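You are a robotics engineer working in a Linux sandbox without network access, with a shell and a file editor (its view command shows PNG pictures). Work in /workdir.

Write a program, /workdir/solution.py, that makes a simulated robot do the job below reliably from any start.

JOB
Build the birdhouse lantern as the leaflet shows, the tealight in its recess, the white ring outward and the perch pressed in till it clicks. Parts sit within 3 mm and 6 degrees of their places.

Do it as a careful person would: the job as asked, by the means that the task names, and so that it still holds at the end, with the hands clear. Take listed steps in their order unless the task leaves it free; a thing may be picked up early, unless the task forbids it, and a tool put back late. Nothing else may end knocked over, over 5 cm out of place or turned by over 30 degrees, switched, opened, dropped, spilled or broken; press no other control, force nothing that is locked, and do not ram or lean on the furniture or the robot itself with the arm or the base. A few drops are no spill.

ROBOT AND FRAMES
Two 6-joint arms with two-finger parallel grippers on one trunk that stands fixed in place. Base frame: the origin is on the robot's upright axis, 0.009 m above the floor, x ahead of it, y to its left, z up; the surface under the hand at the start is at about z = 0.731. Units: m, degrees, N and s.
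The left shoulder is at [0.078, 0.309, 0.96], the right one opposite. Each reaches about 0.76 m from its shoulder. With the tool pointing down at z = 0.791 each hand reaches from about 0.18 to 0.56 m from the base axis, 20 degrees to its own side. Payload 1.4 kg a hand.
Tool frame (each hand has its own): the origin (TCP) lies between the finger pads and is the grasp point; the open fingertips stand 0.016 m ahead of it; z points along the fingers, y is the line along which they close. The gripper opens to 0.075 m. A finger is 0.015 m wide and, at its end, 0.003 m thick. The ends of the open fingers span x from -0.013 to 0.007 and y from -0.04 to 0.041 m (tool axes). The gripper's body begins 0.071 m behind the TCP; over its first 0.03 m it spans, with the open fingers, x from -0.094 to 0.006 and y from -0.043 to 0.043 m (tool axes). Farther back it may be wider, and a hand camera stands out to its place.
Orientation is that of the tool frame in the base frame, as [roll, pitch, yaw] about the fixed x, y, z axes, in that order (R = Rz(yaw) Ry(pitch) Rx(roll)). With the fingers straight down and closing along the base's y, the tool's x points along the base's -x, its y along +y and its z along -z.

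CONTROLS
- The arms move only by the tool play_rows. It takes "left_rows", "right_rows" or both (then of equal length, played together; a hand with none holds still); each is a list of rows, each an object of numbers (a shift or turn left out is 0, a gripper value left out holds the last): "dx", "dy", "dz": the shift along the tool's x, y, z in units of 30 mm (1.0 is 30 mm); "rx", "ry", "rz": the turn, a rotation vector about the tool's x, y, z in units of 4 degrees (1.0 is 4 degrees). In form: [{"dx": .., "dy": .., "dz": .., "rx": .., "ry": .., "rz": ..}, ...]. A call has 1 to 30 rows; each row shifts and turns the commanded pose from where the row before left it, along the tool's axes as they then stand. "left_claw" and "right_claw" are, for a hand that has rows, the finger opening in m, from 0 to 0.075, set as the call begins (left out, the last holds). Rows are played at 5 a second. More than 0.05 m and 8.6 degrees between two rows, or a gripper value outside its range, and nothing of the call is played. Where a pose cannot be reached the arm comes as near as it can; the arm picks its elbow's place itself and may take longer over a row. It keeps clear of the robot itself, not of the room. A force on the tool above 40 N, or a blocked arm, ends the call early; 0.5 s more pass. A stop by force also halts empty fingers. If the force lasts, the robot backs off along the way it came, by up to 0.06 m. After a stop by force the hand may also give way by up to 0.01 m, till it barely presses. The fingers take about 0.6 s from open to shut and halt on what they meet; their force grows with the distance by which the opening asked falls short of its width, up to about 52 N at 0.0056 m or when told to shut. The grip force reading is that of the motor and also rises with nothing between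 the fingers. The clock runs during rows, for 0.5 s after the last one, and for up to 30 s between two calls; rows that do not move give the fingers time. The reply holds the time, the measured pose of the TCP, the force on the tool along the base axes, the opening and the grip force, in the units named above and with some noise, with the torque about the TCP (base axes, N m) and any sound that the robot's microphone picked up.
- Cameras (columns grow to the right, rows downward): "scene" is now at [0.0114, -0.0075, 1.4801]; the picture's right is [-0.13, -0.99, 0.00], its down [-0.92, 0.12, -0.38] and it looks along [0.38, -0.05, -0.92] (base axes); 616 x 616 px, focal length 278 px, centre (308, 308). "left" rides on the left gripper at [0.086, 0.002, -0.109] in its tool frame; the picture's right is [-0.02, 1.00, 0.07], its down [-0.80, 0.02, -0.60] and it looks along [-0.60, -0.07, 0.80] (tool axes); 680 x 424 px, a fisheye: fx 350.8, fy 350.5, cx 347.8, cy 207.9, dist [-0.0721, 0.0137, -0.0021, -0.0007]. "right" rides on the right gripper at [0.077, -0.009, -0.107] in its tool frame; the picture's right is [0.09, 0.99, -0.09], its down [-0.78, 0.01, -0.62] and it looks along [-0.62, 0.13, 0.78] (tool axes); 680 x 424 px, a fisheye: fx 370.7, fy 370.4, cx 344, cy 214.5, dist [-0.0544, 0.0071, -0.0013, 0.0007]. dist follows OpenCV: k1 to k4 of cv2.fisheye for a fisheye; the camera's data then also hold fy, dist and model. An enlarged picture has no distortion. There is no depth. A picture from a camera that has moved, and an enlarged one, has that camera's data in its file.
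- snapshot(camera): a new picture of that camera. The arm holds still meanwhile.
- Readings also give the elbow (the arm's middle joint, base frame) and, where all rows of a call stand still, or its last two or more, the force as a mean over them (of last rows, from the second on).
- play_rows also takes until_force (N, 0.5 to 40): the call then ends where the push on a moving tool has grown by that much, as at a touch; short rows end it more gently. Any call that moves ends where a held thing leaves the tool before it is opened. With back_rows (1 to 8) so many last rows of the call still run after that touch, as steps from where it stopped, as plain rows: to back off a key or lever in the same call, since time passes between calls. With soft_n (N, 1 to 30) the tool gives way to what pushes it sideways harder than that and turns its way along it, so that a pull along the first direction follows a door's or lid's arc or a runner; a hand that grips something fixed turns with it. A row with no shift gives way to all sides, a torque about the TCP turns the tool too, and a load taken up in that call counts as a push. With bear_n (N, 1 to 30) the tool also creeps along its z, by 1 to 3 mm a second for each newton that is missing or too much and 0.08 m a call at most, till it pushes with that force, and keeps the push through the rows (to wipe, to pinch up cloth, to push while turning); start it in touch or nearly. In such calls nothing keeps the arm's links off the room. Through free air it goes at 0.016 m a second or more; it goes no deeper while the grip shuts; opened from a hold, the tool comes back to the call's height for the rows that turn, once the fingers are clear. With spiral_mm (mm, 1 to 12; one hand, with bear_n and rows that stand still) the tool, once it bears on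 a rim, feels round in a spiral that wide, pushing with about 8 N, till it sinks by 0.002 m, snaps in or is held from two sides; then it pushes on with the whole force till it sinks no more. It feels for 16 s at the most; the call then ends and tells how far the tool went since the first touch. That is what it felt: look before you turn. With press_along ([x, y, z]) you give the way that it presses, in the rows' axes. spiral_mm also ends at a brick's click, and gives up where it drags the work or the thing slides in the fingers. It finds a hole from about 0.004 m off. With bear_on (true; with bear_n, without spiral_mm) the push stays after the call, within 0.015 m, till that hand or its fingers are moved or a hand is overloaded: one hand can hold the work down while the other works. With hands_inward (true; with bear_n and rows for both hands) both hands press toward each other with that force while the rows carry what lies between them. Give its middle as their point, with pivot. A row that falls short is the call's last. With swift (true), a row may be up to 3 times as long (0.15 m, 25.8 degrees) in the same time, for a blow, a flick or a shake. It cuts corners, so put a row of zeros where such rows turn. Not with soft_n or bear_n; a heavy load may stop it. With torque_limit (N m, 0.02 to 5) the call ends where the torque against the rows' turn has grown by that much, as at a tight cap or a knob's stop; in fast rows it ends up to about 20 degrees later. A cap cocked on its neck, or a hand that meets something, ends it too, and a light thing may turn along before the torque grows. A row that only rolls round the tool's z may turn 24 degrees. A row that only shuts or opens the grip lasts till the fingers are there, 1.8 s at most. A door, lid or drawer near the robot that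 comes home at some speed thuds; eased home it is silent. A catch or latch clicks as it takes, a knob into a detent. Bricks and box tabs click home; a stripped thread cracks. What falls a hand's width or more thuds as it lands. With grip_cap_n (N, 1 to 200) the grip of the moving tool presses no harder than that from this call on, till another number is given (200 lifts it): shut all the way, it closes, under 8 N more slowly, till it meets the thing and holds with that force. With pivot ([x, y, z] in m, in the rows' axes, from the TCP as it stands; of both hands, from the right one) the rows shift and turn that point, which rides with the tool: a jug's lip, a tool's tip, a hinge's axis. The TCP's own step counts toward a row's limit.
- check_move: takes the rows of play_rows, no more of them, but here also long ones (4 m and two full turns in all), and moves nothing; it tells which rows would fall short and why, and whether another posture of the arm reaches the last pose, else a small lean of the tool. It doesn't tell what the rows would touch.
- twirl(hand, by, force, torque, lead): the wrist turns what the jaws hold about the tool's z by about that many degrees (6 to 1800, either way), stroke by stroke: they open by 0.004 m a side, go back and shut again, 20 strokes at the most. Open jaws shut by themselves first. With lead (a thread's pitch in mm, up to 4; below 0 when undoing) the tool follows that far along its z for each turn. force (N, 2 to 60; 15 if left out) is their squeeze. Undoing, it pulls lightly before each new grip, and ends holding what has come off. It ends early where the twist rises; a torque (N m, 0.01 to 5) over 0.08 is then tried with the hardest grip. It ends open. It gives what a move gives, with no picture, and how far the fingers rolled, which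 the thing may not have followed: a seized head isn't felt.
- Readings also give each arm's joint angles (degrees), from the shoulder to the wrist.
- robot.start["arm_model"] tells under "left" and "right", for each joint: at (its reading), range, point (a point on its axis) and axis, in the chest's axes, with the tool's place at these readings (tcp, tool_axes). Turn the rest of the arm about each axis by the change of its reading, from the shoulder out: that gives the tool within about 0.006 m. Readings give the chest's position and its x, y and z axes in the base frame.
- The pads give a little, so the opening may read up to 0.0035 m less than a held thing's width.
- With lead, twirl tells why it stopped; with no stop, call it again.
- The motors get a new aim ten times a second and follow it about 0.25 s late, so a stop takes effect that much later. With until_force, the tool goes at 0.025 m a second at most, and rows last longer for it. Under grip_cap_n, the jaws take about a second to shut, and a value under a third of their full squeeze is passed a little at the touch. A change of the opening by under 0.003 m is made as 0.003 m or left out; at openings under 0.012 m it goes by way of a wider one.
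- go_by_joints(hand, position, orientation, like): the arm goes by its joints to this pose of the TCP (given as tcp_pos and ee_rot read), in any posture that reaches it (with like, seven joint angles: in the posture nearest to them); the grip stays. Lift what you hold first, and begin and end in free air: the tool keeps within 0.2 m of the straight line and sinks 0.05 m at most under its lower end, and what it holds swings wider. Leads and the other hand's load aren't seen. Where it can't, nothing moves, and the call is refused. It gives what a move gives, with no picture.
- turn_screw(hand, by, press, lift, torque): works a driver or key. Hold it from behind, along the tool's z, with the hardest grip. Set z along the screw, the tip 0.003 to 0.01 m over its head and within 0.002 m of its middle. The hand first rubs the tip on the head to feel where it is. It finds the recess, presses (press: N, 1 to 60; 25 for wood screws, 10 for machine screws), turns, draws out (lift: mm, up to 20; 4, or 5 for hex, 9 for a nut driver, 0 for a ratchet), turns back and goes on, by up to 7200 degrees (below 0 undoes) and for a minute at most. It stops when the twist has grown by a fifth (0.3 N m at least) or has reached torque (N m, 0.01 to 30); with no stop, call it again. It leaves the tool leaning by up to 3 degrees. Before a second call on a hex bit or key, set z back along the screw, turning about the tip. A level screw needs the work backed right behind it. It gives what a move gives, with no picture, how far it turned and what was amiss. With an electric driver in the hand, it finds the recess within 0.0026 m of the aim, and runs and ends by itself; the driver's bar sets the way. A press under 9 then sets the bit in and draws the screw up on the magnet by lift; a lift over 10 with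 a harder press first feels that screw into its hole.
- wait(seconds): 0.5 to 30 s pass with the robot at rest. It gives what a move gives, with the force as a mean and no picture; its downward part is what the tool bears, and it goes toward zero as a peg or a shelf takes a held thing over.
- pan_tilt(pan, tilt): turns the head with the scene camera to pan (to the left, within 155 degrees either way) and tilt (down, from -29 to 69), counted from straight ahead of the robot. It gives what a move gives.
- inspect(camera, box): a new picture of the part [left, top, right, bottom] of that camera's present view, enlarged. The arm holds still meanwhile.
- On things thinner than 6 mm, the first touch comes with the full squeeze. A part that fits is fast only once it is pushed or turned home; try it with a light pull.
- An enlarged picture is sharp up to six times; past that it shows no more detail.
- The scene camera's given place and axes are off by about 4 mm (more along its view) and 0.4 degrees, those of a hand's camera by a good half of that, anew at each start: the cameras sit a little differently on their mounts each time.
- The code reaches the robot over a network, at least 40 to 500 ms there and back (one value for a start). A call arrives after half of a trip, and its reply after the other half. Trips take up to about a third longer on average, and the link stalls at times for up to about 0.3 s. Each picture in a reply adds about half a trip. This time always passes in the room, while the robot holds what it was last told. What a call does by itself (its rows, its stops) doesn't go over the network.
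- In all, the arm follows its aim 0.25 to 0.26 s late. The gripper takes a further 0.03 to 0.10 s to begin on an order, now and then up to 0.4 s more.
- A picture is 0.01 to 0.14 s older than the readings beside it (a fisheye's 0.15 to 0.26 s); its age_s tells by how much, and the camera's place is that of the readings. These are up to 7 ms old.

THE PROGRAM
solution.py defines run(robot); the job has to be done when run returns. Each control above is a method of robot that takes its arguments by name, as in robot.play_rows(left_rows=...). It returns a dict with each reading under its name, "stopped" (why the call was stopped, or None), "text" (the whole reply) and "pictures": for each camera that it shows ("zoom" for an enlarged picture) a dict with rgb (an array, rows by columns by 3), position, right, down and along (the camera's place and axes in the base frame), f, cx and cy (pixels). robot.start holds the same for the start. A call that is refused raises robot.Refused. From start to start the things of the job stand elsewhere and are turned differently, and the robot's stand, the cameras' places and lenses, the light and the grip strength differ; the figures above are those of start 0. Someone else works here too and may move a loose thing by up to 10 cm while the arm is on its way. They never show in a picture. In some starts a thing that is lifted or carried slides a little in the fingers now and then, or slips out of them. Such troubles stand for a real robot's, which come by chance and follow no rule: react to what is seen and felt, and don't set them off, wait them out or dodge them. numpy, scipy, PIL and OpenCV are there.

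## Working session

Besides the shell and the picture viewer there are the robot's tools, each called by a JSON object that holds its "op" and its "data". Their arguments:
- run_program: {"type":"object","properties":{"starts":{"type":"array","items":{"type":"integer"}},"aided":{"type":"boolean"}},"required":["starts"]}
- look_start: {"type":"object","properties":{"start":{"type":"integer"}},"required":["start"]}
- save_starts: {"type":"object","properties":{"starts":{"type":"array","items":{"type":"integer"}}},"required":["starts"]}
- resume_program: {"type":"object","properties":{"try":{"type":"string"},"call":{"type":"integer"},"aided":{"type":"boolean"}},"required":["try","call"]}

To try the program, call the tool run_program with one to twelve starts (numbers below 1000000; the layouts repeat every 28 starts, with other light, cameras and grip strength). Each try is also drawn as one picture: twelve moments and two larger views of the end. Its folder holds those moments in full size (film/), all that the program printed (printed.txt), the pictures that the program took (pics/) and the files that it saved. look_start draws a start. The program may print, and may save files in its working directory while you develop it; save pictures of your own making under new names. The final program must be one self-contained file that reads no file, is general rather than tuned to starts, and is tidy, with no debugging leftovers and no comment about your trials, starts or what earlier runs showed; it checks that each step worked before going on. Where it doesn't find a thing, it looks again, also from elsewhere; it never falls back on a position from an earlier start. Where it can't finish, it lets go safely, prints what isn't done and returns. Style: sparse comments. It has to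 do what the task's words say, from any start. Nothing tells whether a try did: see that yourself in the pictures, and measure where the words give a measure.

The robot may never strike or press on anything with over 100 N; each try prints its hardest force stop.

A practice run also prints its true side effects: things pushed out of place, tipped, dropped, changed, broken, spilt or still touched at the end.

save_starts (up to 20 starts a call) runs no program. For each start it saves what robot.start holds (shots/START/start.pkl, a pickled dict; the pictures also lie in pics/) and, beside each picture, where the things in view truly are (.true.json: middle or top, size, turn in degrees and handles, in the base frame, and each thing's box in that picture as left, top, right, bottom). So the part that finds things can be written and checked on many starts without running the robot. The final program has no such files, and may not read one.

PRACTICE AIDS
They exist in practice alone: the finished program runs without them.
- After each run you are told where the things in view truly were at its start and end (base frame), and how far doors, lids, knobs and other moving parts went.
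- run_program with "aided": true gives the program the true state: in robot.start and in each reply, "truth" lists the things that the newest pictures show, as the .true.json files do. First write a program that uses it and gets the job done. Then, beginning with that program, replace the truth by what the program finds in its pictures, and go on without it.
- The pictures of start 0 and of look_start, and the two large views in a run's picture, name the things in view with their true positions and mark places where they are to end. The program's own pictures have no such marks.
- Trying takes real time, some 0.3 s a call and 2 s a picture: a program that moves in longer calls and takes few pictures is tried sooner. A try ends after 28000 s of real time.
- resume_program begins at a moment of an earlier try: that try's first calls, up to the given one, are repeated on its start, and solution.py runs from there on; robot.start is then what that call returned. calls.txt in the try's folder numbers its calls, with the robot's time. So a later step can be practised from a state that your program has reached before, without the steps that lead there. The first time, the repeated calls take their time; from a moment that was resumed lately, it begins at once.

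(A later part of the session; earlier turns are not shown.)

```bash
cd /workdir && wc -l src/*.py exp/hook.py tmp/fake.py && cat src/h_plan.py
```

```text
   267 src/a_core.py
   142 src/b_shape.py
    74 src/c_kit.py
   204 src/d_fit.py
   207 src/e_robot.py
   219 src/f_find.py
   196 src/g_site.py
   426 src/h_plan.py
   411 src/i_job.py
    83 exp/hook.py
    61 tmp/fake.py
  2290 total


# ---------------------------------------------------------------- grasps

def around(a, b, step):
    return [a * np.cos(t) + b * np.sin(t) for t in np.arange(0, 360, step) * DEG]


def mirrored(*holds):
    return [(side * x, *rest) for x, *rest in holds for side in ((1, -1) if x else (1,))]


# closing axes, and for each point of contact: x, z, width, how far the fingertips pass it (mm), and a cost
GABLE_FACES = ((Y, -Y), mirrored((0, 106, 4, 10, 0), (0, 12, 4, 10, 0.5), (16, 98, 4, 9, 0.3), (31, 91, 4, 9, 0.8),
                                 (32, 60, 4, 9, 0.5), (32, 20, 4, 9, 0.7)))
HOLDS = {
    "tealight": [(around(X, Y, 15), [(0, 12, 38, 5, 0), (0, 15, 38, 5, 0.4)])],
    "post": [(around(X, Y, 90), [(0, 70, 20, 10, 0), (0, 56, 20, 6, 0.2), (0, 38, 20, 6, 0.5), (0, 12, 20, 6, 0.5)])],
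    "low wall": [((Y, -Y), mirrored((0, 70, 4, 9, 0), (0, 11, 4, 10, 0.5), (14, 72, 4, 8, 0.3), (25, 72, 4, 8, 0.8),
                                    (26, 40, 4, 8, 0.5), (25, 12, 4, 8, 0.7))),
                 ((X, -X), mirrored((25.6, 52, 21, 1, 1)))],
    "gable wall": [GABLE_FACES, ((X, -X), mirrored((29.5, 72, 29, 1, 1)))],
    "entrance wall": [GABLE_FACES, ((X, -X), mirrored((28.6, 72, 31, 1, 1)))],
    "perch": [((Y, -Y), [(-32, 0, 15, 4.5, 0.3), (-32, 0, 15, 2.5, 1)])],
    "roof": [((X, -X), [(0, 69, 16, 8, 0)])],
    "bird": [((Y, -Y), [(3, 29, 13, 8, 0), (11, 40, 13, 7, 0.5), (-19, 29, 13, 7, 0.8)]),
             (unit([(0.35, 0, 1), (-0.35, 0, -1)]), [(-14, 26, 16, 4.5, 1)])],
}
SPARE, STANDOFF, HOVER, SHOWN, LIFT = 0.016, 0.045, 0.022, 0.1, 0.025
# how deep each part goes into its place (mm), and how far it may slide home by itself (m)
DEPTHS = {"tealight": 5.5, "post": 11, "perch": 7, "roof": 14, "bird": 11} | dict.fromkeys(WALLS, 80)
SLIDES = {"tealight": (0, 0.003)} | dict.fromkeys(WALLS, (0, 0.01, 0.02, 0.03))


class Grasps:
    """The ways to hold a part: tool poses in its frame, with their points of contact, widths and costs.

    The last one is the present grasp of a part that is held. Those like the flops, which failed, are shunned.
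    """

    def __init__(self, part, flops=()):
        turns, points = zip(*((np.column_stack([np.cross(y, z), y, z]), point) for axes, points in HOLDS[part.kind]
                              for y in axes for z in [np.eye(3)[abs(y).argmin()]] for point in points))
        turns = (np.array(turns)[:, None] @ turn(np.arange(0, 360, 10)[:, None] * DEG * Y)).reshape(-1, 3, 3)
        x, z, widths, reach, costs = np.repeat(points, 36, 0).T
        contacts, widths = np.c_[x, 0 * x, z] * part.scale / 1000, widths * part.scale / 1000
        T = pose(contacts + turns[..., 2] * (reach[:, None] / 1000 - FINGERTIP) + turns[..., 0] * 0.002, turns)
        middles, radii = hand_balls(widths + SPARE)
        k = np.flatnonzero((part.at(np.eye(4)).distance(apply(T, middles)) - radii).min(1) > 0.003)
        k = np.r_[k, k[-1]]
        self.T, self.contacts, self.widths, self.costs = T[k], contacts[k], widths[k], costs[k]
        if isinstance(part.parent, Arm):
            self.T[-1], self.widths[-1] = inverse(part.seat), part.parent.opening + 0.001
            self.contacts[-1] = apply(self.T[-1], Z * 0.008)
        self.openings, self.shunned = self.widths + SPARE, np.zeros(len(k))
        for flop in flops:
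            self.shunned += 1.5 * np.exp(-norm(gap(self.T, flop) / np.repeat([0.012, 25 * DEG], 3)) ** 2)

    def clashes(self, first, second):
        """The cost of two hands on the part at once, for each pair of these grasps."""
        i, j = np.meshgrid(first, second, indexing="ij")
        across = inverse(self.T[first])[:, None] @ self.T[second]
        cost = np.where((across[..., 2, 2] < 0.3) & (norm(self.contacts[i] - self.contacts[j]) > 0.018), 0.0, np.inf)
        for T, own, other in ((across, i, j), (inverse(across), j, i)):
            k = np.isfinite(cost)
            middles, radii = hand_balls(self.openings[other[k]])
            points, half = apply(T[k], middles), self.openings[own[k], None, None] * Y / 2
            gaps = [part.distance(points - side * half, 0.06) for part, side in zip(hand_parts(0), (1, -1, 0))]
            cost[k] += shortfall((np.min(gaps, 0) - radii).min(1), 0.004, 0.016)
        return cost

    def chains(self, first, last, changes, limit):
        """Promising sequences of grasps with their costs, given the costs of starting and of ending with each."""
        if not changes:
            return [((first + last).min(), [(first + last).argmin()])]
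        if first.min() + last.min() >= limit:
            return []
        a, b = (cheapest(costs, 60 // changes ** 2) for costs in (first, last + self.costs))
        if changes == 1:
            stages, cost = (a, b), first[a, None] + self.clashes(a, b)
        else:
            m = np.arange(0, len(self.T) - 1, 2)
            stages, between = (a, m, b), (self.costs + self.shunned)[m]
            cost = (first[a, None] + self.clashes(a, m) + between)[..., None] + self.clashes(m, b)
        cost = cost + (last + self.costs)[b]
        order = np.argsort(cost, axis=None)[np.arange(1, 30) ** 2 // 3 % cost.size]
        return [(cost.flat[k], [stage[i] for stage, i in zip(stages, np.unravel_index(k, cost.shape))]) for k in order]


def cheapest(costs, count):
    return np.argsort(costs)[:min(np.isfinite(costs).sum(), count)]


def backed(T, distance):
    """The tool drawn back from T along its fingers and upward."""
    return shifted(T, unit(Z - 1.5 * T[..., :3, 2]) * distance)


def approach(T):
    """The stations of a tool that picks something up at T, or sets it down there."""
    return [T, backed(T, 0.02), backed(T, STANDOFF), shifted(T, Z * LIFT)]


def shortfall(value, least, enough):
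    """A cost that rises from 0 to 1 as the value falls from enough to least, and is endless below that."""
    return np.where(value < least, np.inf, np.clip((enough - value) / (enough - least), 0, 1) ** 2)


def posture_cost(hand, T):
    room = joint_room(hand, T)
    return 1.5 * shortfall(room, 3 * DEG, 20 * DEG) + 3 * shortfall(room, 3 * DEG, 10 * DEG)


def way_out(seat):
    return -seat.T[:3, 0] if seat.kind == "perch" else Z


def drawn_out(seat, distance):
    """The pose of a part that is this far short of its seat."""
    return shifted(seat.T, way_out(seat) * distance)


def depth_of(part):
    return DEPTHS[part.kind] * part.scale / 1000


def entry_of(seat):
    """The point where a part passes into its place."""
    return drawn_out(seat, depth_of(seat) + 0.005)[:3, 3]


def tool_for(part, seat, distance):
    """The pose of the tool that holds the part this far short of its seat."""
    return drawn_out(seat, distance) @ inverse(part.seat)


def skewed(T, centre, angle):
    return pose(centre, turn(Z * angle)) @ shifted(T, -centre)


def attitudes(heading, dip, roll):
    return Rotation.from_euler("ZYZ", np.c_[heading, 90 + dip, roll], degrees=True).as_matrix()


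# ---------------------------------------------------------------- plans and routes

HANDOVER_COST, RELAY_COST, DRAG_COST = 3.5, 2.5, 2.5
RELAYED = ("tealight", "perch", "roof")
RACK_LEASH = 0.038
PRESS_POINTS = {"tealight": np.c_[ring(22, sides=8), np.full(8, 18.6)],
                "post rack": grid(range(-90, 91, 45), (-42, 0, 42), [16]),
                "wall rack": grid(range(-96, 97, 48), (-45, 0, 45), [19])}


@dataclasses.dataclass
class Plan:
    """How a part gets to a seat: the arm that picks it up, the grasps in turn, and where it changes hands."""

    cost: float
    part: Part
    grasps: Grasps = None
    arm: Arm = None
    holds: tuple = ()
    meetings: tuple = ()
    skew: float = 0.0
    seat: Part = None
    slide: float = 0.0


class Planner:
    def __init__(self, site):
        self.site, self.flops = site, []

    def gaps(self, arm, T, opening, things):
        """The free space around each ball of the arm with its tool at T, and the balls' radii."""
        (middles, radii), (limbs, girths) = hand_balls(opening), limb_balls(arm.hand, T)
        points, radii = np.concatenate([apply(T, middles), limbs[:, 3:]], 1), np.r_[radii, girths[3:]]
        return self.distance(points, things) - radii, radii

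    def distance(self, points, things):
        found = points[..., 2] - self.site.level
        for thing in things:
            found = np.minimum(found, thing.distance(points))
        return found

    def cost(self, arm, stations, opening, things):
        """The cost of each way of taking the tool through the stations: endless if out of reach or blocked."""
        cost = np.max([posture_cost(arm.hand, T) for T in stations], 0)
        crowding, opening = np.zeros(len(cost)), np.broadcast_to(opening, len(cost))
        for T in stations:
            k = np.flatnonzero(np.isfinite(cost + crowding))
            if len(k):
                gaps, radii = self.gaps(arm, T[k], opening[k], things)
                crowding[k] = np.maximum(crowding[k], 0.7 * shortfall(gaps[:, radii < 0.005].min(1), 0.0003, 0.004)
                                         + 2.5 * shortfall(gaps[:, radii > 0.005].min(1), 0.004, 0.03))
        return cost + crowding

    def picks(self, arm, part, grasps):
        """For each grasp, the cost of picking the part up with it, and the skew that brings it into reach."""
        costs, skews = np.full(len(grasps.T), np.inf), np.zeros(len(grasps.T))
        if isinstance(part.parent, Arm):
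            costs[-1] = 0 if part.parent is arm else np.inf
            return costs, skews
        most, rate = {"tealight": (0, 0), "bird": (20, 0.6), "post": (15, 0.3)}.get(part.kind, (30, 0.25))
        for skew in sorted(range(-most, most + 1, 5), key=abs):
            extra = abs(skew) * rate
            k = np.flatnonzero((costs > extra) & (extra < costs.min() + 4))
            T = skewed(part.T @ grasps.T[k], apply(part.T, grasps.contacts[k]), skew * DEG)
            cost = extra + self.cost(arm, approach(T), grasps.openings[k] + abs(skew) * 0.001, self.site.things)
            better = cost < costs[k]
            costs[k[better]], skews[k[better]] = cost[better], skew * DEG
        return costs + grasps.costs + grasps.shunned, skews

    def places(self, arm, seats, grasps, things):
        """For each grasp, the cost of putting the part in the best of the seats, that seat, and how far it slides."""
        ways, perch = list(itertools.product(seats, SLIDES.get(seats[0].kind, (0,)))), seats[0].kind == "perch"
        costs = np.full((len(ways), len(grasps.T)), np.inf)
        for cost, (seat, slide) in zip(costs, ways):
            k = np.flatnonzero(costs.min(0) > 60 * slide + 0.3)
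            T, above = (drawn_out(seat, d) @ grasps.T[k] for d in (slide, depth_of(seat) + HOVER))
            sight = unit(apply(T, arm.lens.seat[:3, 3]) - seat.origin)
            stations = [T, above, backed(T, 0.035)] + [shifted(above, Z * SHOWN)] * perch
            cost[k] = (self.cost(arm, stations, grasps.openings[k] - 0.004, things) + 60 * slide + 0.6 * (1 + T[:, 2, 2])
                       + (1.5 * (sight @ way_out(seat) < 0.3) if perch else shortfall(norm(sight[:, :2]), -0.1, 0.35)))
        if perch and np.isfinite(costs.min()):
            way, k = np.unravel_index(costs.argmin(), costs.shape)
            costs += self.backing(arm.other, seats[0], [*things, arm.at(ways[way][0].T @ grasps.T[k])])[0]
        return costs.min(0) + grasps.shunned, [ways[k] for k in costs.argmin(0)]

    def touches(self, arm, points, way, things):
        """Poses that set the shut fingertips on one of the points to push that way, with their costs."""
        R = attitudes(*grid(range(0, 360, 15), range(5, 81, 15), range(0, 360, 30)).T)
        R = R[R[:, :, 2] @ way > 0.1]
        tips = apply(pose(R=R), hand_balls(0)[0][:8])
        T = pose(points[:, None] - tips[np.arange(len(R)), (tips @ way).argmax(1)], R).reshape(-1, 4, 4)
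        stations = [shifted(T, -way * d) for d in (0.004, HOVER)]
        return self.cost(arm, stations, 0, things) + 0.7 * (1 - T[:, :3, 2] @ way), T

    def backing(self, arm, seat, things):
        """The cost and the pose of setting the shut fingers against the house right behind the perch."""
        costs, T = self.touches(arm, seat.place([(0.088, 0, 0)]), way_out(seat), things)
        return costs.min(), T[costs.argmin()]

    def handover(self, giver, grasps, first, second):
        """The cost of handing the part from one grasp to the other, and the giving tool's pose for it."""
        taker, across = giver.other, inverse(grasps.T[first]) @ grasps.T[second]
        T = meeting_poses(giver.hand)
        cost = posture_cost(giver.hand, T) + posture_cost(taker.hand, T @ across)
        cost[apply(T @ across, -WRIST_TO_TCP)[:, 1] * SIDE[taker.hand] < 0.07] = np.inf
        T = T[cheapest(cost, 12)]
        things = [thing for thing in self.site.things if not isinstance(thing.parent, Arm)]
        cost = sum(self.cost(arm, [tool, tool @ pose(-Z * STANDOFF)], grasps.openings[k], things)
                   for arm, tool, k in ((giver, T, first), (taker, T @ across, second)))
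        return (cost.min(), T[cost.argmin()]) if len(T) else (np.inf, None)

    def relay(self, part, grasps, picks, places):
        """The plan to set the part down where it can best be taken anew, with the cost of its whole way."""
        things, rest = [t for t in self.site.things if t is not part], resting(part.kind, part.scale)[0]
        x, y, yaw = grid(np.arange(0.26, 0.57, 0.05), np.arange(-0.4, 0.41, 0.05), np.arange(0, 360, 30) * DEG).T
        spots = pose(np.c_[x, y, 0 * x + self.site.level], turn(yaw[:, None] * Z)) @ rest
        points = apply(spots, part.shape.points[::3] * part.scale)
        free = np.min([thing.distance(points).min(1) for thing in things], 0) > 0.012
        spots = spots[free & self.site.on_bench(points).all(1)]
        middles, radii = hand_balls(grasps.openings)
        blocked = np.where((apply(rest @ grasps.T, middles)[..., 2] - radii).min(1) < 0, np.inf, 0)

        def visits(ways):
            """For each spot, the cheapest of these grasps there: its cost, its arm and its number."""
            options = [(costs[k], arm, k) for arm, costs in ways.items() for k in cheapest(costs + blocked, 5)]
            table = np.array([np.full(len(spots), np.inf)] + [
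                cost + self.cost(arm, approach(spots @ grasps.T[k])[::2], grasps.openings[k], things)
                for cost, arm, k in options])
            return table.min(0), [([None] + options)[i] for i in table.argmin(0)]

        down, choices = visits({arm: costs for arm, (costs, _) in picks.items()})
        total = RELAY_COST + down + visits({arm: costs + grasps.costs for arm, (costs, _) in places.items()})[0]
        if not np.isfinite(total).any():
            return Plan(np.inf, part)
        _, arm, k = choices[total.argmin()]
        return Plan(total.min(), part, grasps, arm, [k], (), picks[arm][1][k], part.at(spots[total.argmin()]))

    def plan(self, part, grasps, picks, places):
        """The cheapest way to the seat: straight there, by way of the bench, or changing hands once or twice."""
        best = Plan(np.inf, part)
        for changes, arm in itertools.product(range(1 if part.kind in RELAYED else 3), self.site.arms):
            (first, skews), (last, ways) = picks[arm], places[arm.other if changes == 1 else arm]
            for cost, holds in grasps.chains(first + HANDOVER_COST * changes, last, changes, best.cost):
                if cost >= best.cost - 0.2:
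                    break
                pairs = zip((arm, arm.other), holds, holds[1:])
                meetings = [self.handover(giver, grasps, a, b) for giver, a, b in pairs]
                cost += sum(extra for extra, _ in meetings)
                if cost < best.cost:
                    best = Plan(cost, part, grasps, arm, holds, [T for _, T in meetings], skews[holds[0]], *ways[holds[-1]])
        least = sum(min(costs.min() for costs, _ in ways.values()) for ways in (picks, places))
        if part.kind in RELAYED and best.cost > least + RELAY_COST:
            best = min(best, self.relay(part, grasps, picks, places), key=lambda plan: plan.cost)
        return best

    def plans(self, parts, seat_groups):
        """A table of plans for taking each of these like parts to each group of seats."""
        grasps, arms = Grasps(parts[0], self.flops), self.site.arms
        things = [thing for thing in self.site.things if [thing] != parts]
        picks = [{arm: self.picks(arm, part, grasps) for arm in arms} for part in parts]
        places = [{arm: self.places(arm, seats, grasps, things) for arm in arms} for seats in seat_groups]
        return [[self.plan(part, grasps, pick, place) for place in places] for part, pick in zip(parts, picks)]

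    def shifts(self, root):
        """The shifts by which a thing can slide over the bench. A rack stays near its first place."""
        ways = np.array(around(X, Y, 30))
        if root.kind.endswith("rack"):
            shifts = (self.site.first_places[root].origin - root.origin) * (1, 1, 0) + RACK_LEASH * ways
        else:
            shifts = np.r_[0.04 * ways[::2], 0.08 * ways[1::2]]
        points = root.place(root.shape.points)[:, None] + shifts * np.linspace(0, 1, 4)[:, None, None, None]
        gaps = np.min([t.distance(points) for t in self.site.things if root not in t.chain], (0, 2))
        return shifts[(gaps.min(0) >= np.minimum(gaps[0], 0.002)) & self.site.on_bench(root.middle + shifts)]

    def drag(self, root, shift):
        """The cost of sliding a thing by a fingertip on its top, with the arm and its pose at the beginning."""
        height = root.place(root.shape.points)[:, 2].max() - root.middle[2]
        points = root.place(PRESS_POINTS[root.kind] / 1000) if root.kind in PRESS_POINTS else root.middle + [Z * height]
        if root.kind == "tealight":
            points = points[(points - root.middle) @ unit(shift) < 0.002]
        options, home = [], root.seat
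        for arm in self.site.arms:
            costs, T = self.touches(arm, points, -Z, self.site.things)
            k = cheapest(costs, 200)
            root.seat = shifted(home, shift)
            costs = costs[k] + self.cost(arm, [shifted(T[k], shift + Z * 0.004)], 0, self.site.things) / 2
            root.seat = home
            options += zip(costs, [arm] * len(k), T[k])
        return min(options, key=lambda option: option[0], default=(np.inf, None, None))

    def route(self, arm, T):
        """Commanded poses that take the tool to T clear of everything."""
        start, goal = (joints_of(arm.hand, read)[0] for read in (arm.aim, arm.setting(T)))
        swing, lift = np.eye(6)[:2] * DEG

        def freed(q):
            """The posture itself, and others with the hand higher, nearer, drawn back or swung out."""
            tool = tool_at(arm.hand, q)
            inward = unit((arm_base(arm.hand) - tool[:3, 3]) * (1, 1, 0))
            poses = shifted(tool, np.array([Z * 0.05, Z * 0.11, Z * 0.06 + inward * 0.08, Z * 0.14 + inward * 0.14,
                                            -0.08 * tool[:3, 2]]))
            return [q, *joints_of(arm.hand, poses[joint_room(arm.hand, poses) > 0])[0], q - 15 * lift, q - 35 * lift,
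                    q + (25 * SIDE[arm.hand] - 0.3 * q[0] / DEG) * swing]

        ways = [np.array([start, a, b, goal]) for a, b in itertools.product(freed(start), freed(goal))]
        ways += [np.array([start, a, (a + b) / 2 - 30 * lift, b, goal]) for _, a, b, _ in ways]
        ways.sort(key=lambda way: norm(np.diff(way, axis=0) * (1, 1, 1, 0.5, 0.5, 0.2)).sum())
        trials = []
        for way in ways:
            path = joint_path(arm.hand, way)
            trials.append((self.safety(arm, path, T), path))
            if trials[-1][0] > 0:
                break
        safety, path = best_first(trials)[0]
        if safety < -0.02:
            raise Trouble(f"no clear way for the {arm.hand} hand")
        return path[1:]

    def safety(self, arm, path, end):
        """By how much the path keeps more than the wanted distance, which is less near its ends."""
        dense = np.concatenate([nudged(path[:-1], gap(path[:-1], path[1:]) * t)[:, None] for t in (0, 0.5)], 1)
        dense = np.concatenate([dense.reshape(-1, 4, 4), path[-1:]])
        T = nudged(dense, np.linspace(gap(path[0], arm.T), gap(path[-1], end), len(dense)))
        things = [thing for thing in self.site.things if thing is not arm.load] + [arm.other]
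        gaps = self.gaps(arm, T, arm.opening, things)[0].min(1)
        if arm.load:
            points = apply(T @ arm.load.seat, arm.load.shape.points * arm.load.scale)
            gaps = np.minimum(gaps, self.distance(points, things).min(1))
        travelled = np.r_[0, np.cumsum(norm(gap(T[:-1], T[1:]) * np.repeat([1, 0.06], 3)))]
        first, last = np.minimum(gaps, 0.7 * gaps)[[0, -1]]
        wanted = np.minimum(first + 0.15 * travelled, last + 0.15 * (travelled[-1] - travelled))
        wanted = np.minimum(wanted - 0.003, 0.03)
        return (gaps - wanted).min() - 0.02 * (gaps < np.minimum(wanted, 0.003)).any()

    def lookout(self, arm, focus, stations):
        """A pose out of the other arm's way from which the arm's camera sees the focus."""
        side, eye = SIDE[arm.hand], self.site.head.origin
        swing, out, up, veer, roll = grid(np.arange(0, 81, 16) * DEG * side, (0.17, 0.24, 0.32), (-0.04, 0.02, 0.09),
                                          (-0.5, 0, 0.5), np.arange(0, 360, 30) * DEG).T
        points = arm_base(arm.hand) + np.c_[out * np.cos(swing), out * np.sin(swing), up]
        z = unit(focus - points)
        y = unit(np.cross(Z, z))
        R = np.stack([np.cross(y, z), y, z], -1) @ turn(roll[:, None] * Z) @ turn(veer[:, None] * X + 0.35 * Y)
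        T = np.concatenate([[arm.T], pose(points, R)])
        cost = posture_cost(arm.hand, T) + 2 * norm(T[:, :3, 3] - focus) + np.r_[-0.4, abs(veer)]
        sight = unit(apply(inverse(T), focus) - arm.lens.seat[:3, 3])
        cost += 5 * ((sight[:, 0] < -0.5) | (sight[:, 0] > -0.12) | (sight[:, 2] < 0.75))
        T, cost = T[np.isfinite(cost)], cost[np.isfinite(cost)]
        lenses = apply(T, arm.lens.seat[:3, 3])
        cost += np.any([part.hides(focus + 0 * lenses, lenses) for part in self.site.parts], 0)
        middles, radii = hand_balls(WIDE_OPEN)
        few, (limbs, girths) = (radii > 0.005) | (np.arange(len(radii)) % 5 == 0), limb_balls(arm.hand, T)
        points, radii = np.concatenate([apply(T, middles[few]), limbs[:, 4:]], 1), np.r_[radii[few], girths[4:]]
        others = np.concatenate([apply(stations, middles[few]), limb_balls(arm.other.hand, stations)[0][:, 7:]], 1)
        cost += 4 * shortfall((KDTree(others.reshape(-1, 3)).query(points)[0] - radii).min(1), 0.06, 0.16)
        cost += 3 * shortfall((self.distance(points, self.site.things) - radii).min(1), 0.02, 0.045)
        for ray in unit(np.r_[stations[:, :3, 3], [focus]] - eye):
            cost += 0.6 * shortfall((norm(np.cross(points - eye, ray)) - radii).min(1) + 0.05, 0, 0.12)
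        if not np.isfinite(cost.min()):
            raise Trouble(f"no free place for the {arm.hand} hand")
        return T[cost.argmin()]


@functools.cache
def meeting_poses(hand):
    """Tool poses at which this hand can offer a part to the other."""
    side = SIDE[hand]
    options = grid((0.32, 0.4), [0], (0.96, 1.03), np.arange(20, 140, 20) * -side, range(-20, 61, 20), range(0, 360, 30))
    T = pose(options[:, :3], attitudes(*options[:, 3:].T))
    return T[(posture_cost(hand, T) < 0.5) & (apply(T, -WRIST_TO_TCP)[:, 1] * side > 0.07)]


def joint_path(hand, postures):
    """Tool poses along straight lines between the postures, no farther apart than a row may be."""
    path = [tool_at(hand, postures[:1])]
    for a, b in zip(postures, postures[1:]):
        poses = tool_at(hand, np.linspace(a, b, 13))
        steps = gap(poses[:-1], poses[1:]) * 12
        count = int(np.ceil(max(norm(steps[:, :3]).max() / 0.04, norm(steps[:, 3:]).max() / (7.5 * DEG)) - 1e-6))
        if count:
            path.append(tool_at(hand, np.linspace(a, b, count + 1)[1:]))
    return np.concatenate(path + [tool_at(hand, postures[-1:])])
```

```bash
cd /workdir && cat src/i_job.py
```

```text
# ---------------------------------------------------------------- the job

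ORDER = ("tealight", "post", "low wall", "entrance wall", "gable wall", "perch", "roof", "bird")
TIPS = {"post": [(0, 0, -11)], "low wall": [(-34, 0, 0), (34, 0, 0)], "gable wall": [(-42, 0, 0), (42, 0, 0)],
        "entrance wall": [(-42, 0, 0), (42, 0, 0)], "roof": [(0, -42, 53), (0, 42, 53)], "perch": [(7, 0, 0)]}
PECKS = np.array([(0, 0)] * 4 + [(0, 1), (0, -1), (1, 0), (-1, 0), (0, 0), (0, 0), (0, 2), (0, -2)]) * 0.0006
MOST_SETBACKS, MOST_DRAGS, MOST_PUSH = 25, 4, 31


def squeeze_for(part):
    return 6 if part.kind == "tealight" else 200


def tips_of(part):
    """The points of a part that go into its place first."""
    return np.array(TIPS.get(part.kind, [(0, 0, 0)])) * part.scale / 1000


def alike(A, B, within):
    """Whether two poses agree that closely, with a degree counting as a millimetre."""
    return norm(gap(A, B).reshape(2, 3) * [[1], [0.001 / DEG]]).max() < within


def sits_in(part, seat, within=0.0025):
    miss = gap(seat.T, part.T)
    twist = {"tealight": Z, "perch": way_out(seat)}.get(part.kind, 0 * Z)
    return norm(miss[:3]) < within and norm(miss[3:] - twist * (miss[3:] @ twist)) < within * 2000 * DEG


class Job:
    def __init__(self, robot):
        self.site = Site(robot)
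        self.planner = Planner(self.site)
        self.floor, self.front, self.hold, self.drags = None, 0, None, collections.Counter()

    # ---- where things belong

    def seats(self, kind):
        """The places for parts of that kind, each as the group of its equally good seats."""
        front, (wall,), (roof,) = self.front, self.site.all_of("entrance wall"), self.site.all_of("roof")
        parent = {"perch": wall, "bird": roof}.get(kind, self.floor)
        spots = {
            "tealight": [[(0, 0, 10.5, yaw) for yaw in range(0, 360, 45)]],
            "post": [[(x, y, 16, 180 + 90 * k)] for k, (x, y) in enumerate(SOCKETS)],
            "low wall": [[(x, 0, 16, yaw) for yaw in (90, -90)] for x in (50, -50)],
            "entrance wall": [[(0, 42 * front, 16, 90 + 90 * front)]],
            "gable wall": [[(0, -42 * front, 16, yaw) for yaw in (0, 180)]],
            "perch": [[(0, -2, 40, 90)]],
            "roof": [[(0, 0, 86.9, yaw) for yaw in (0, 180)]],
            "bird": [[(0, 0, 63.2, 0 if wall.T[:3, 0] @ roof.T[:3, 0] > 0 else 180)]],
        }[kind]
        rolls = pose(R=turn(np.arange(0, 360, 60 if kind == "perch" else 360)[:, None] * DEG * X))
        return [[Part(kind, spot(*place, parent.scale) @ roll, parent.scale, parent) for place in group for roll in rolls]
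                for group in spots]

    def house(self):
        return self.site.riders(self.floor)

    def loose(self, kind):
        return [part for part in self.site.all_of(kind) if self.floor not in part.chain]

    def free_seats(self, kind):
        return [group for group in self.seats(kind)
                if all(norm(part.origin - group[0].origin) > 0.01 for part in self.house() if part.kind == kind)]

    def next_plan(self, kind):
        loose, free = self.loose(kind), self.free_seats(kind)
        table = self.planner.plans([p for p in loose if isinstance(p.parent, Arm)] or loose, free)
        matchings = [[row[k] for row, k in zip(table, order)] for order in itertools.permutations(range(len(free)), len(table))]
        return min(min(matchings, key=lambda plans: sum(min(p.cost, 15) for p in plans)), key=lambda p: p.cost)

    def rehearse(self, front):
        """The cost of the last steps with the entrance on that side of the floor."""
        self.front, total = front, 0
        before = [(part, part.parent, part.seat) for part in self.site.parts]
        for kind in ORDER[3:]:
            total += min(self.next_plan(kind).cost, 30)
            (part,), seat = self.site.all_of(kind), self.seats(kind)[0][0]
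            part.parent, part.seat = seat.parent, seat.seat
        for part, parent, seat in before:
            part.parent, part.seat = parent, seat
        return total

    # ---- moving and taking

    def travel(self, arm, T):
        if norm(gap(arm.T, T)) > 0.002:
            if arm.play(self.planner.route(arm, T))["stopped"]:
                raise Trouble(f"the {arm.hand} arm met something on its way")
            arm.aim = nudged(arm.aim, 0.3 * gap(arm.aim, arm.read))

    def make_way(self, arm, focus, stations):
        """Sends the other hand to where it can watch the focus while this one goes through the stations."""
        self.travel(arm.other, self.planner.lookout(arm.other, focus, np.array([arm.T, *stations])))

    def park(self):
        for arm in sorted(self.site.arms, key=lambda arm: -arm.origin[2]):
            self.travel(arm, tool_at(arm.hand, np.array([82 * SIDE[arm.hand], -20, 18, -20, 0, 0]) * DEG))

    def close_in(self, arm, part):
        """Looks at a part that the arm is about to touch."""
        if isinstance(part.parent, Arm):
            seen = self.site.look([part], self.site.arms, False, [part])
        else:
            seen = self.site.look(self.site.riders(part.chain[-1]), [arm], True, [part])
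        if seen.get(part, 0) < SEEN:
            raise Trouble(f"the {part.kind} is not where it was")

    def take(self, arm, part, grasps, k, skew=0.0):
        """Brings the open fingers round the part and shuts them."""
        def goal(short=0.0):
            T = skewed(part.T @ grasps.T[k], apply(part.T, grasps.contacts[k]), skew)
            return T @ pose(-Z * short) if held else backed(T, short)

        held, self.hold = isinstance(part.parent, Arm), grasps.T[k]
        arm.grip(grasps.openings[k] + abs(skew) * 0.057)
        self.travel(arm, goal(STANDOFF))
        self.close_in(arm, part)
        if not alike(arm.T, goal(STANDOFF), 0.025):
            raise Trouble(f"the {part.kind} has shifted")
        arm.move(goal(0.025))
        self.site.look([part], self.site.arms if held else [arm], False)
        arm.steer(goal())
        arm.grip(0, 4 if part.parent and abs(skew) > 6 * DEG else squeeze_for(part))
        if not max(grasps.widths[k] - 0.0045, 0.001) < arm.opening < grasps.widths[k] + 0.004 + 0.03 * abs(skew):
            raise Trouble(f"the fingers missed the {part.kind}")
        if held:
            part.parent.load = None
        else:
            part.source = Part(part.kind, part.seat, part.scale, part.parent)
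        arm.load, part.parent, part.seat, part.home = part, arm, inverse(grasps.T[k]), None

    def fetch(self, plan):
        """Picks the part up and passes it on as planned. Gives the arm that then holds it."""
        arm, part, grasps = plan.arm, plan.part, plan.grasps
        self.hold = grasps.T[plan.holds[0]]
        if part.parent is not arm:
            places = [part] if plan.meetings else [part, plan.seat]
            self.make_way(arm, entry_of(plan.seat), [place.T @ self.hold for place in places])
            self.take(arm, part, grasps, plan.holds[0], plan.skew)
            arm.move(shifted(arm.T, Z * LIFT), 0.007)
            arm.grip(0, squeeze_for(part))
            self.check_hold(arm)
        for k, meeting in zip(plan.holds[1:], plan.meetings):
            self.make_way(arm, meeting[:3, 3], [meeting])
            self.travel(arm, meeting)
            self.take(arm.other, part, grasps, k)
            arm.grip(arm.opening + SPARE)
            arm.move(arm.T @ pose(-Z * STANDOFF))
            arm = arm.other
            self.check_hold(arm)
        return arm

    def check_hold(self, arm, setting=()):
        """Finds how the part sits in the hand: by its own camera, or by all of them in a setting of other parts."""
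        part = arm.load
        seen = self.site.look([*setting, part], self.site.arms if setting else [arm], bool(setting), [part])
        if seen.get(part, 1) < SEEN or not alike(inverse(part.seat), self.hold, 0.01):
            raise Trouble(f"the {part.kind} does not sit in the hand as planned")

    # ---- rearranging

    def set_down(self, arm, place):
        part = arm.load
        self.make_way(arm, place.origin, [place.T @ self.hold])
        self.travel(arm, shifted(place.T, Z * HOVER) @ inverse(part.seat))
        self.check_hold(arm, [self.floor])
        arm.steer(shifted(place.T, Z * 0.006) @ inverse(part.seat))
        arm.move(shifted(place.T, -Z * 0.002) @ inverse(part.seat), 0.002)
        arm.load, part.parent, part.seat = None, None, place.seat
        arm.grip(arm.opening + SPARE)
        arm.move(backed(arm.T, STANDOFF))
        self.close_in(arm, part)

    def drag(self, arm, root, T, shift):
        """Slides a thing over the bench by a fingertip on its top."""
        touch = Body(inverse(root.T) @ T, root)
        self.make_way(arm, root.middle, [T, shifted(T, shift)])
        arm.grip(0)
        self.travel(arm, shifted(T, Z * HOVER))
        self.close_in(arm, root)
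        arm.steer(shifted(touch.T, Z * 0.003))
        lead = lead_for(arm.hand, arm.read, 2 * unit(shift) - 5 * Z) - np.r_[Z, 0 * Z] * 0.004
        arm.play(nudged(arm.aim, np.linspace(0.2, 1, 5)[:, None] * lead))
        arm.play(shifted(arm.aim, np.linspace(0.05, 1, 20)[:, None] * shift))
        arm.play(nudged(arm.aim, np.linspace(0.2, 1, 5)[:, None] * gap(arm.aim, shifted(arm.read, Z * HOVER))))
        self.review()

    def bring_nearer(self, plan):
        """Slides the part, or its rack, to where it is easier to take. Tells whether there was such a place."""
        part, root, planner = plan.part, plan.part.chain[-1], self.planner
        if isinstance(root, Arm) or plan.cost < 2 * DRAG_COST or self.drags[root] >= MOST_DRAGS:
            return False
        home, grasps = root.seat, Grasps(part)

        def after(shift, cost):
            root.seat = shifted(home, shift)
            result, root.seat = cost(), home
            return result

        def picking():
            return min(planner.picks(arm, part, grasps)[0].min() for arm in self.site.arms)

        options = []
        for shift in sorted(planner.shifts(root), key=lambda shift: after(shift, picking))[:3]:
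            cost = DRAG_COST + after(shift, lambda: self.next_plan(part.kind).cost)
            if cost < plan.cost:
                extra, arm, T = planner.drag(root, shift)
                options.append((cost + extra / 2, arm, T, shift))
        cost, arm, T, shift = min(options, key=lambda option: option[0], default=[np.inf] * 4)
        if cost < plan.cost:
            self.drags[root] += 1
            self.drag(arm, root, T, shift)
        return cost < plan.cost

    # ---- putting in

    def aim_for(self, seat):
        """Sets a wall's seat between the grooves as the posts truly stand."""
        if seat.kind in WALLS:
            posts = [part for part in self.house() if part.kind == "post"]
            grooves = np.concatenate([post.place([(0.008, 0, 0.08), (0, 0.008, 0.08)]) for post in posts])
            a, b = (grooves[norm(grooves - tip).argmin()] for tip in apply(seat.T, tips_of(seat)))
            seat.put(upright((a + b) / 2 - Z * depth_of(seat), np.arctan2(*(b - a)[1::-1])))

    def watch(self, arm, seat, touching=False):
        """Looks at the house and the held part. Gives how far the part's tips are from their places.

        The perch is mostly hidden at its hole, so it counts as firm in the hand.
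        """
        part, firm = arm.load, seat.kind == "perch"
        seen = self.site.look([*self.house(), part], self.site.arms, not touching, [] if firm else [part], touching)
        self.aim_for(seat)
        misses = apply(part.T, tips_of(part)) - apply(seat.T, tips_of(part))
        self.site.reckon()
        if max(seen.pop(part, 0), firm) < SEEN or max(seen.values(), default=0) < SEEN:
            raise Trouble(f"the {part.kind} or its place is not where it should be")
        if not alike(inverse(part.seat), self.hold, 0.013):
            raise Trouble(f"the {part.kind} has slid in the hand")
        return misses

    def peck(self, arm, seat):
        """Lines the held part up with its place and sets it a little way in, again and again till it goes."""
        part, depth, way = arm.load, depth_of(seat), way_out(seat)
        across = 2 * np.array([np.cross(Z, way), Z]) if part.kind == "perch" else seat.T[:3, :2].T
        dip, drift = min(0.007, 0.8 * depth), np.zeros(3)
        for offset in PECKS:
            aside, tips = offset @ across - drift, apply(part.seat, tips_of(part))
            arm.steer(tool_for(part, seat, depth + 0.005), tips)
            self.watch(arm, seat)
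            arm.steer(shifted(tool_for(part, seat, depth + 0.0015), aside), tips, 0.0003, 6)
            inside = shifted(tool_for(part, seat, depth - dip), aside)
            if arm.move(inside, 0.0012, until_force=7)["stopped"]:
                arm.ease(*unit(across))
                arm.move(shifted(arm.T, -way * 0.002), 0.001)
            misses = self.watch(arm, seat, True)
            if (misses @ way).max() < depth - 0.4 * dip:
                return
            drift = np.clip(0.8 * drift + 0.45 * np.cross(way, np.cross(misses.mean(0), way)), -0.002, 0.002)
            arm.move(shifted(arm.T, way * 0.005), 0.003)
        raise Trouble(f"the {part.kind} does not go in")

    def lower(self, arm, seat, slide):
        """Takes the part down into its place in stages, easing it sideways where it binds."""
        part, depth = arm.load, depth_of(seat)
        self.make_way(arm, entry_of(seat), [tool_for(part, seat, height) for height in (0, depth + HOVER)])
        self.travel(arm, tool_for(part, seat, depth + HOVER))
        self.watch(arm, seat)
        self.peck(arm, seat)
        for height in np.arange(depth - 0.02, slide + 0.008, -0.022):
            arm.ease(seat.T[:3, 1])
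            arm.move(tool_for(part, seat, height), 0.005, until_force=9)
        for _ in range(5):
            arm.move(tool_for(part, seat, slide - 0.0005), 0.003, until_force=9)
            if self.watch(arm, seat, True)[:, 2].max() < slide + 0.0025:
                return
            arm.ease(seat.T[:3, 0], seat.T[:3, 1])
        raise Trouble(f"the {part.kind} sticks")

    def back_up(self, arm, seat):
        """Sets the arm's shut fingers against the gable wall, right behind the perch. Gives their place on it."""
        (wall,), way = self.site.all_of("gable wall"), way_out(seat)
        cost, T = self.planner.backing(arm, seat, [*self.site.things, arm.other])
        if not np.isfinite(cost):
            raise Trouble("the house can't be held from behind")
        back = Body(inverse(wall.T) @ T, wall)
        arm.grip(0)
        self.travel(arm, shifted(back.T, -way * HOVER))
        self.watch(arm.other, seat)
        arm.steer(shifted(back.T, -way * 0.0015))
        return back

    def squeeze(self, arm, seat, back):
        """Lets both hands push harder and harder along the perch's line. Tells whether it clicked."""
        arms, ways = (arm, arm.other), np.outer((-1, 1), way_out(seat))
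        for step in range(30):
            if step % 3 == 2:
                self.watch(arm, seat, True)
            errors = np.array([gap(arm.T, tool_for(arm.load, seat, 0)), gap(arm.other.T, back.T)])
            errors[:, :3] -= ways * (errors[:, :3] * ways).sum() / 2
            reply = arm.play(*([nudged(a.aim, 0.7 * error + lead_for(a.hand, a.read, 1.8 * way))]
                               for a, error, way in zip(arms, errors, ways)))
            if "click" in reply["text"] or "snap" in reply["text"]:
                return True
            if reply["stopped"] or (arm.force - arm.other.force) @ ways[1] > 2 * MOST_PUSH:
                break
        return False

    def press(self, arm, seat):
        """Pushes the perch home while the other hand backs the house."""
        part, depth, way = arm.load, depth_of(seat), way_out(seat)
        shown = shifted(tool_for(part, seat, depth + HOVER), Z * SHOWN)
        self.make_way(arm, (shown @ part.seat)[:3, 3], [shown])
        self.travel(arm, shown)
        self.check_hold(arm, self.house())
        self.travel(arm, tool_for(part, seat, depth + HOVER))
        back = self.back_up(arm.other, seat)
        try:
            self.peck(arm, seat)
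            clicked = self.squeeze(arm, seat, back)
        finally:
            arm.play(*(nudged(a.aim, np.linspace(0.1, 1, 10)[:, None] * gap(a.aim, a.read)) for a in (arm, arm.other)))
            arm.other.move(shifted(arm.other.T, -way * HOVER))
        if not clicked:
            raise Trouble("the perch did not click")

    def draw_back(self, arm, seat):
        """Takes a held part that is at its place out of it again."""
        if arm.load:
            way, step = way_out(seat), gap(arm.load.T, drawn_out(seat, depth_of(seat) + HOVER))[:3]
            if step @ way > 0 and norm(np.cross(step, way)) < 0.02:
                arm.move(shifted(arm.T, way * (step @ way)), 0.006)

    def put_in(self, arm, seat, slide):
        part = arm.load
        try:
            if part.kind == "perch":
                self.press(arm, seat)
            else:
                self.lower(arm, seat, slide)
        except Trouble:
            self.draw_back(arm, seat)
            raise
        arm.load, part.parent, part.seat, part.home = None, seat.parent, seat.seat, seat.seat
        arm.grip(arm.opening + SPARE - 0.003)
        arm.move(backed(arm.T, 0.035))
        if self.site.look(self.house(), self.site.arms, False, [part]).get(part, 0) < SEEN or not sits_in(part, seat):
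            part.lose()
            raise Trouble(f"the {part.kind} did not stay in its place")

    # ---- the course of the work

    def step(self, kind):
        """Does the next thing that gets a part of this kind nearer to its place."""
        if kind == "entrance wall" and not self.front:
            self.front = min((1, -1), key=self.rehearse)
        plan = self.next_plan(kind)
        if self.bring_nearer(plan):
            return
        if not np.isfinite(plan.cost):
            raise Trouble(f"the {kind} is out of reach")
        try:
            arm = self.fetch(plan)
            if plan.seat.parent:
                self.put_in(arm, plan.seat, plan.slide)
                self.planner.flops.clear()
            else:
                self.set_down(arm, plan.seat)
        except Trouble:
            self.planner.flops.append(self.hold)
            raise

    def take_stock(self):
        site = self.site
        self.park()
        survey = site.survey()
        site.leaflets = find_leaflets(survey.wide, site.level)
        survey.blockers += site.leaflets
        site.parts = survey.kit()
        site.first_places = {part: part.at(part.T) for part in site.parts if not part.parent}
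        self.floor, site.scale = site.parts[0], site.parts[0].scale
        for arm in site.arms:
            site.calibrate(arm)

    def review(self):
        """Backs off and finds out how things stand."""
        for arm in self.site.arms:
            if not arm.load and arm.squeezing and arm.opening > 0.001:
                arm.grip(arm.opening + 0.012)
        self.park()
        self.site.refind()

    def undone(self):
        return [kind for kind in ORDER if self.loose(kind)]

    def build(self):
        self.take_stock()
        setbacks, settled = 0, True
        while self.undone() and setbacks < MOST_SETBACKS:
            try:
                if settled:
                    self.step(self.undone()[0])
                else:
                    self.review()
                settled = True
            except Trouble as trouble:
                print("Setback:", trouble)
                setbacks, settled = setbacks + 1, False
        self.park()
```

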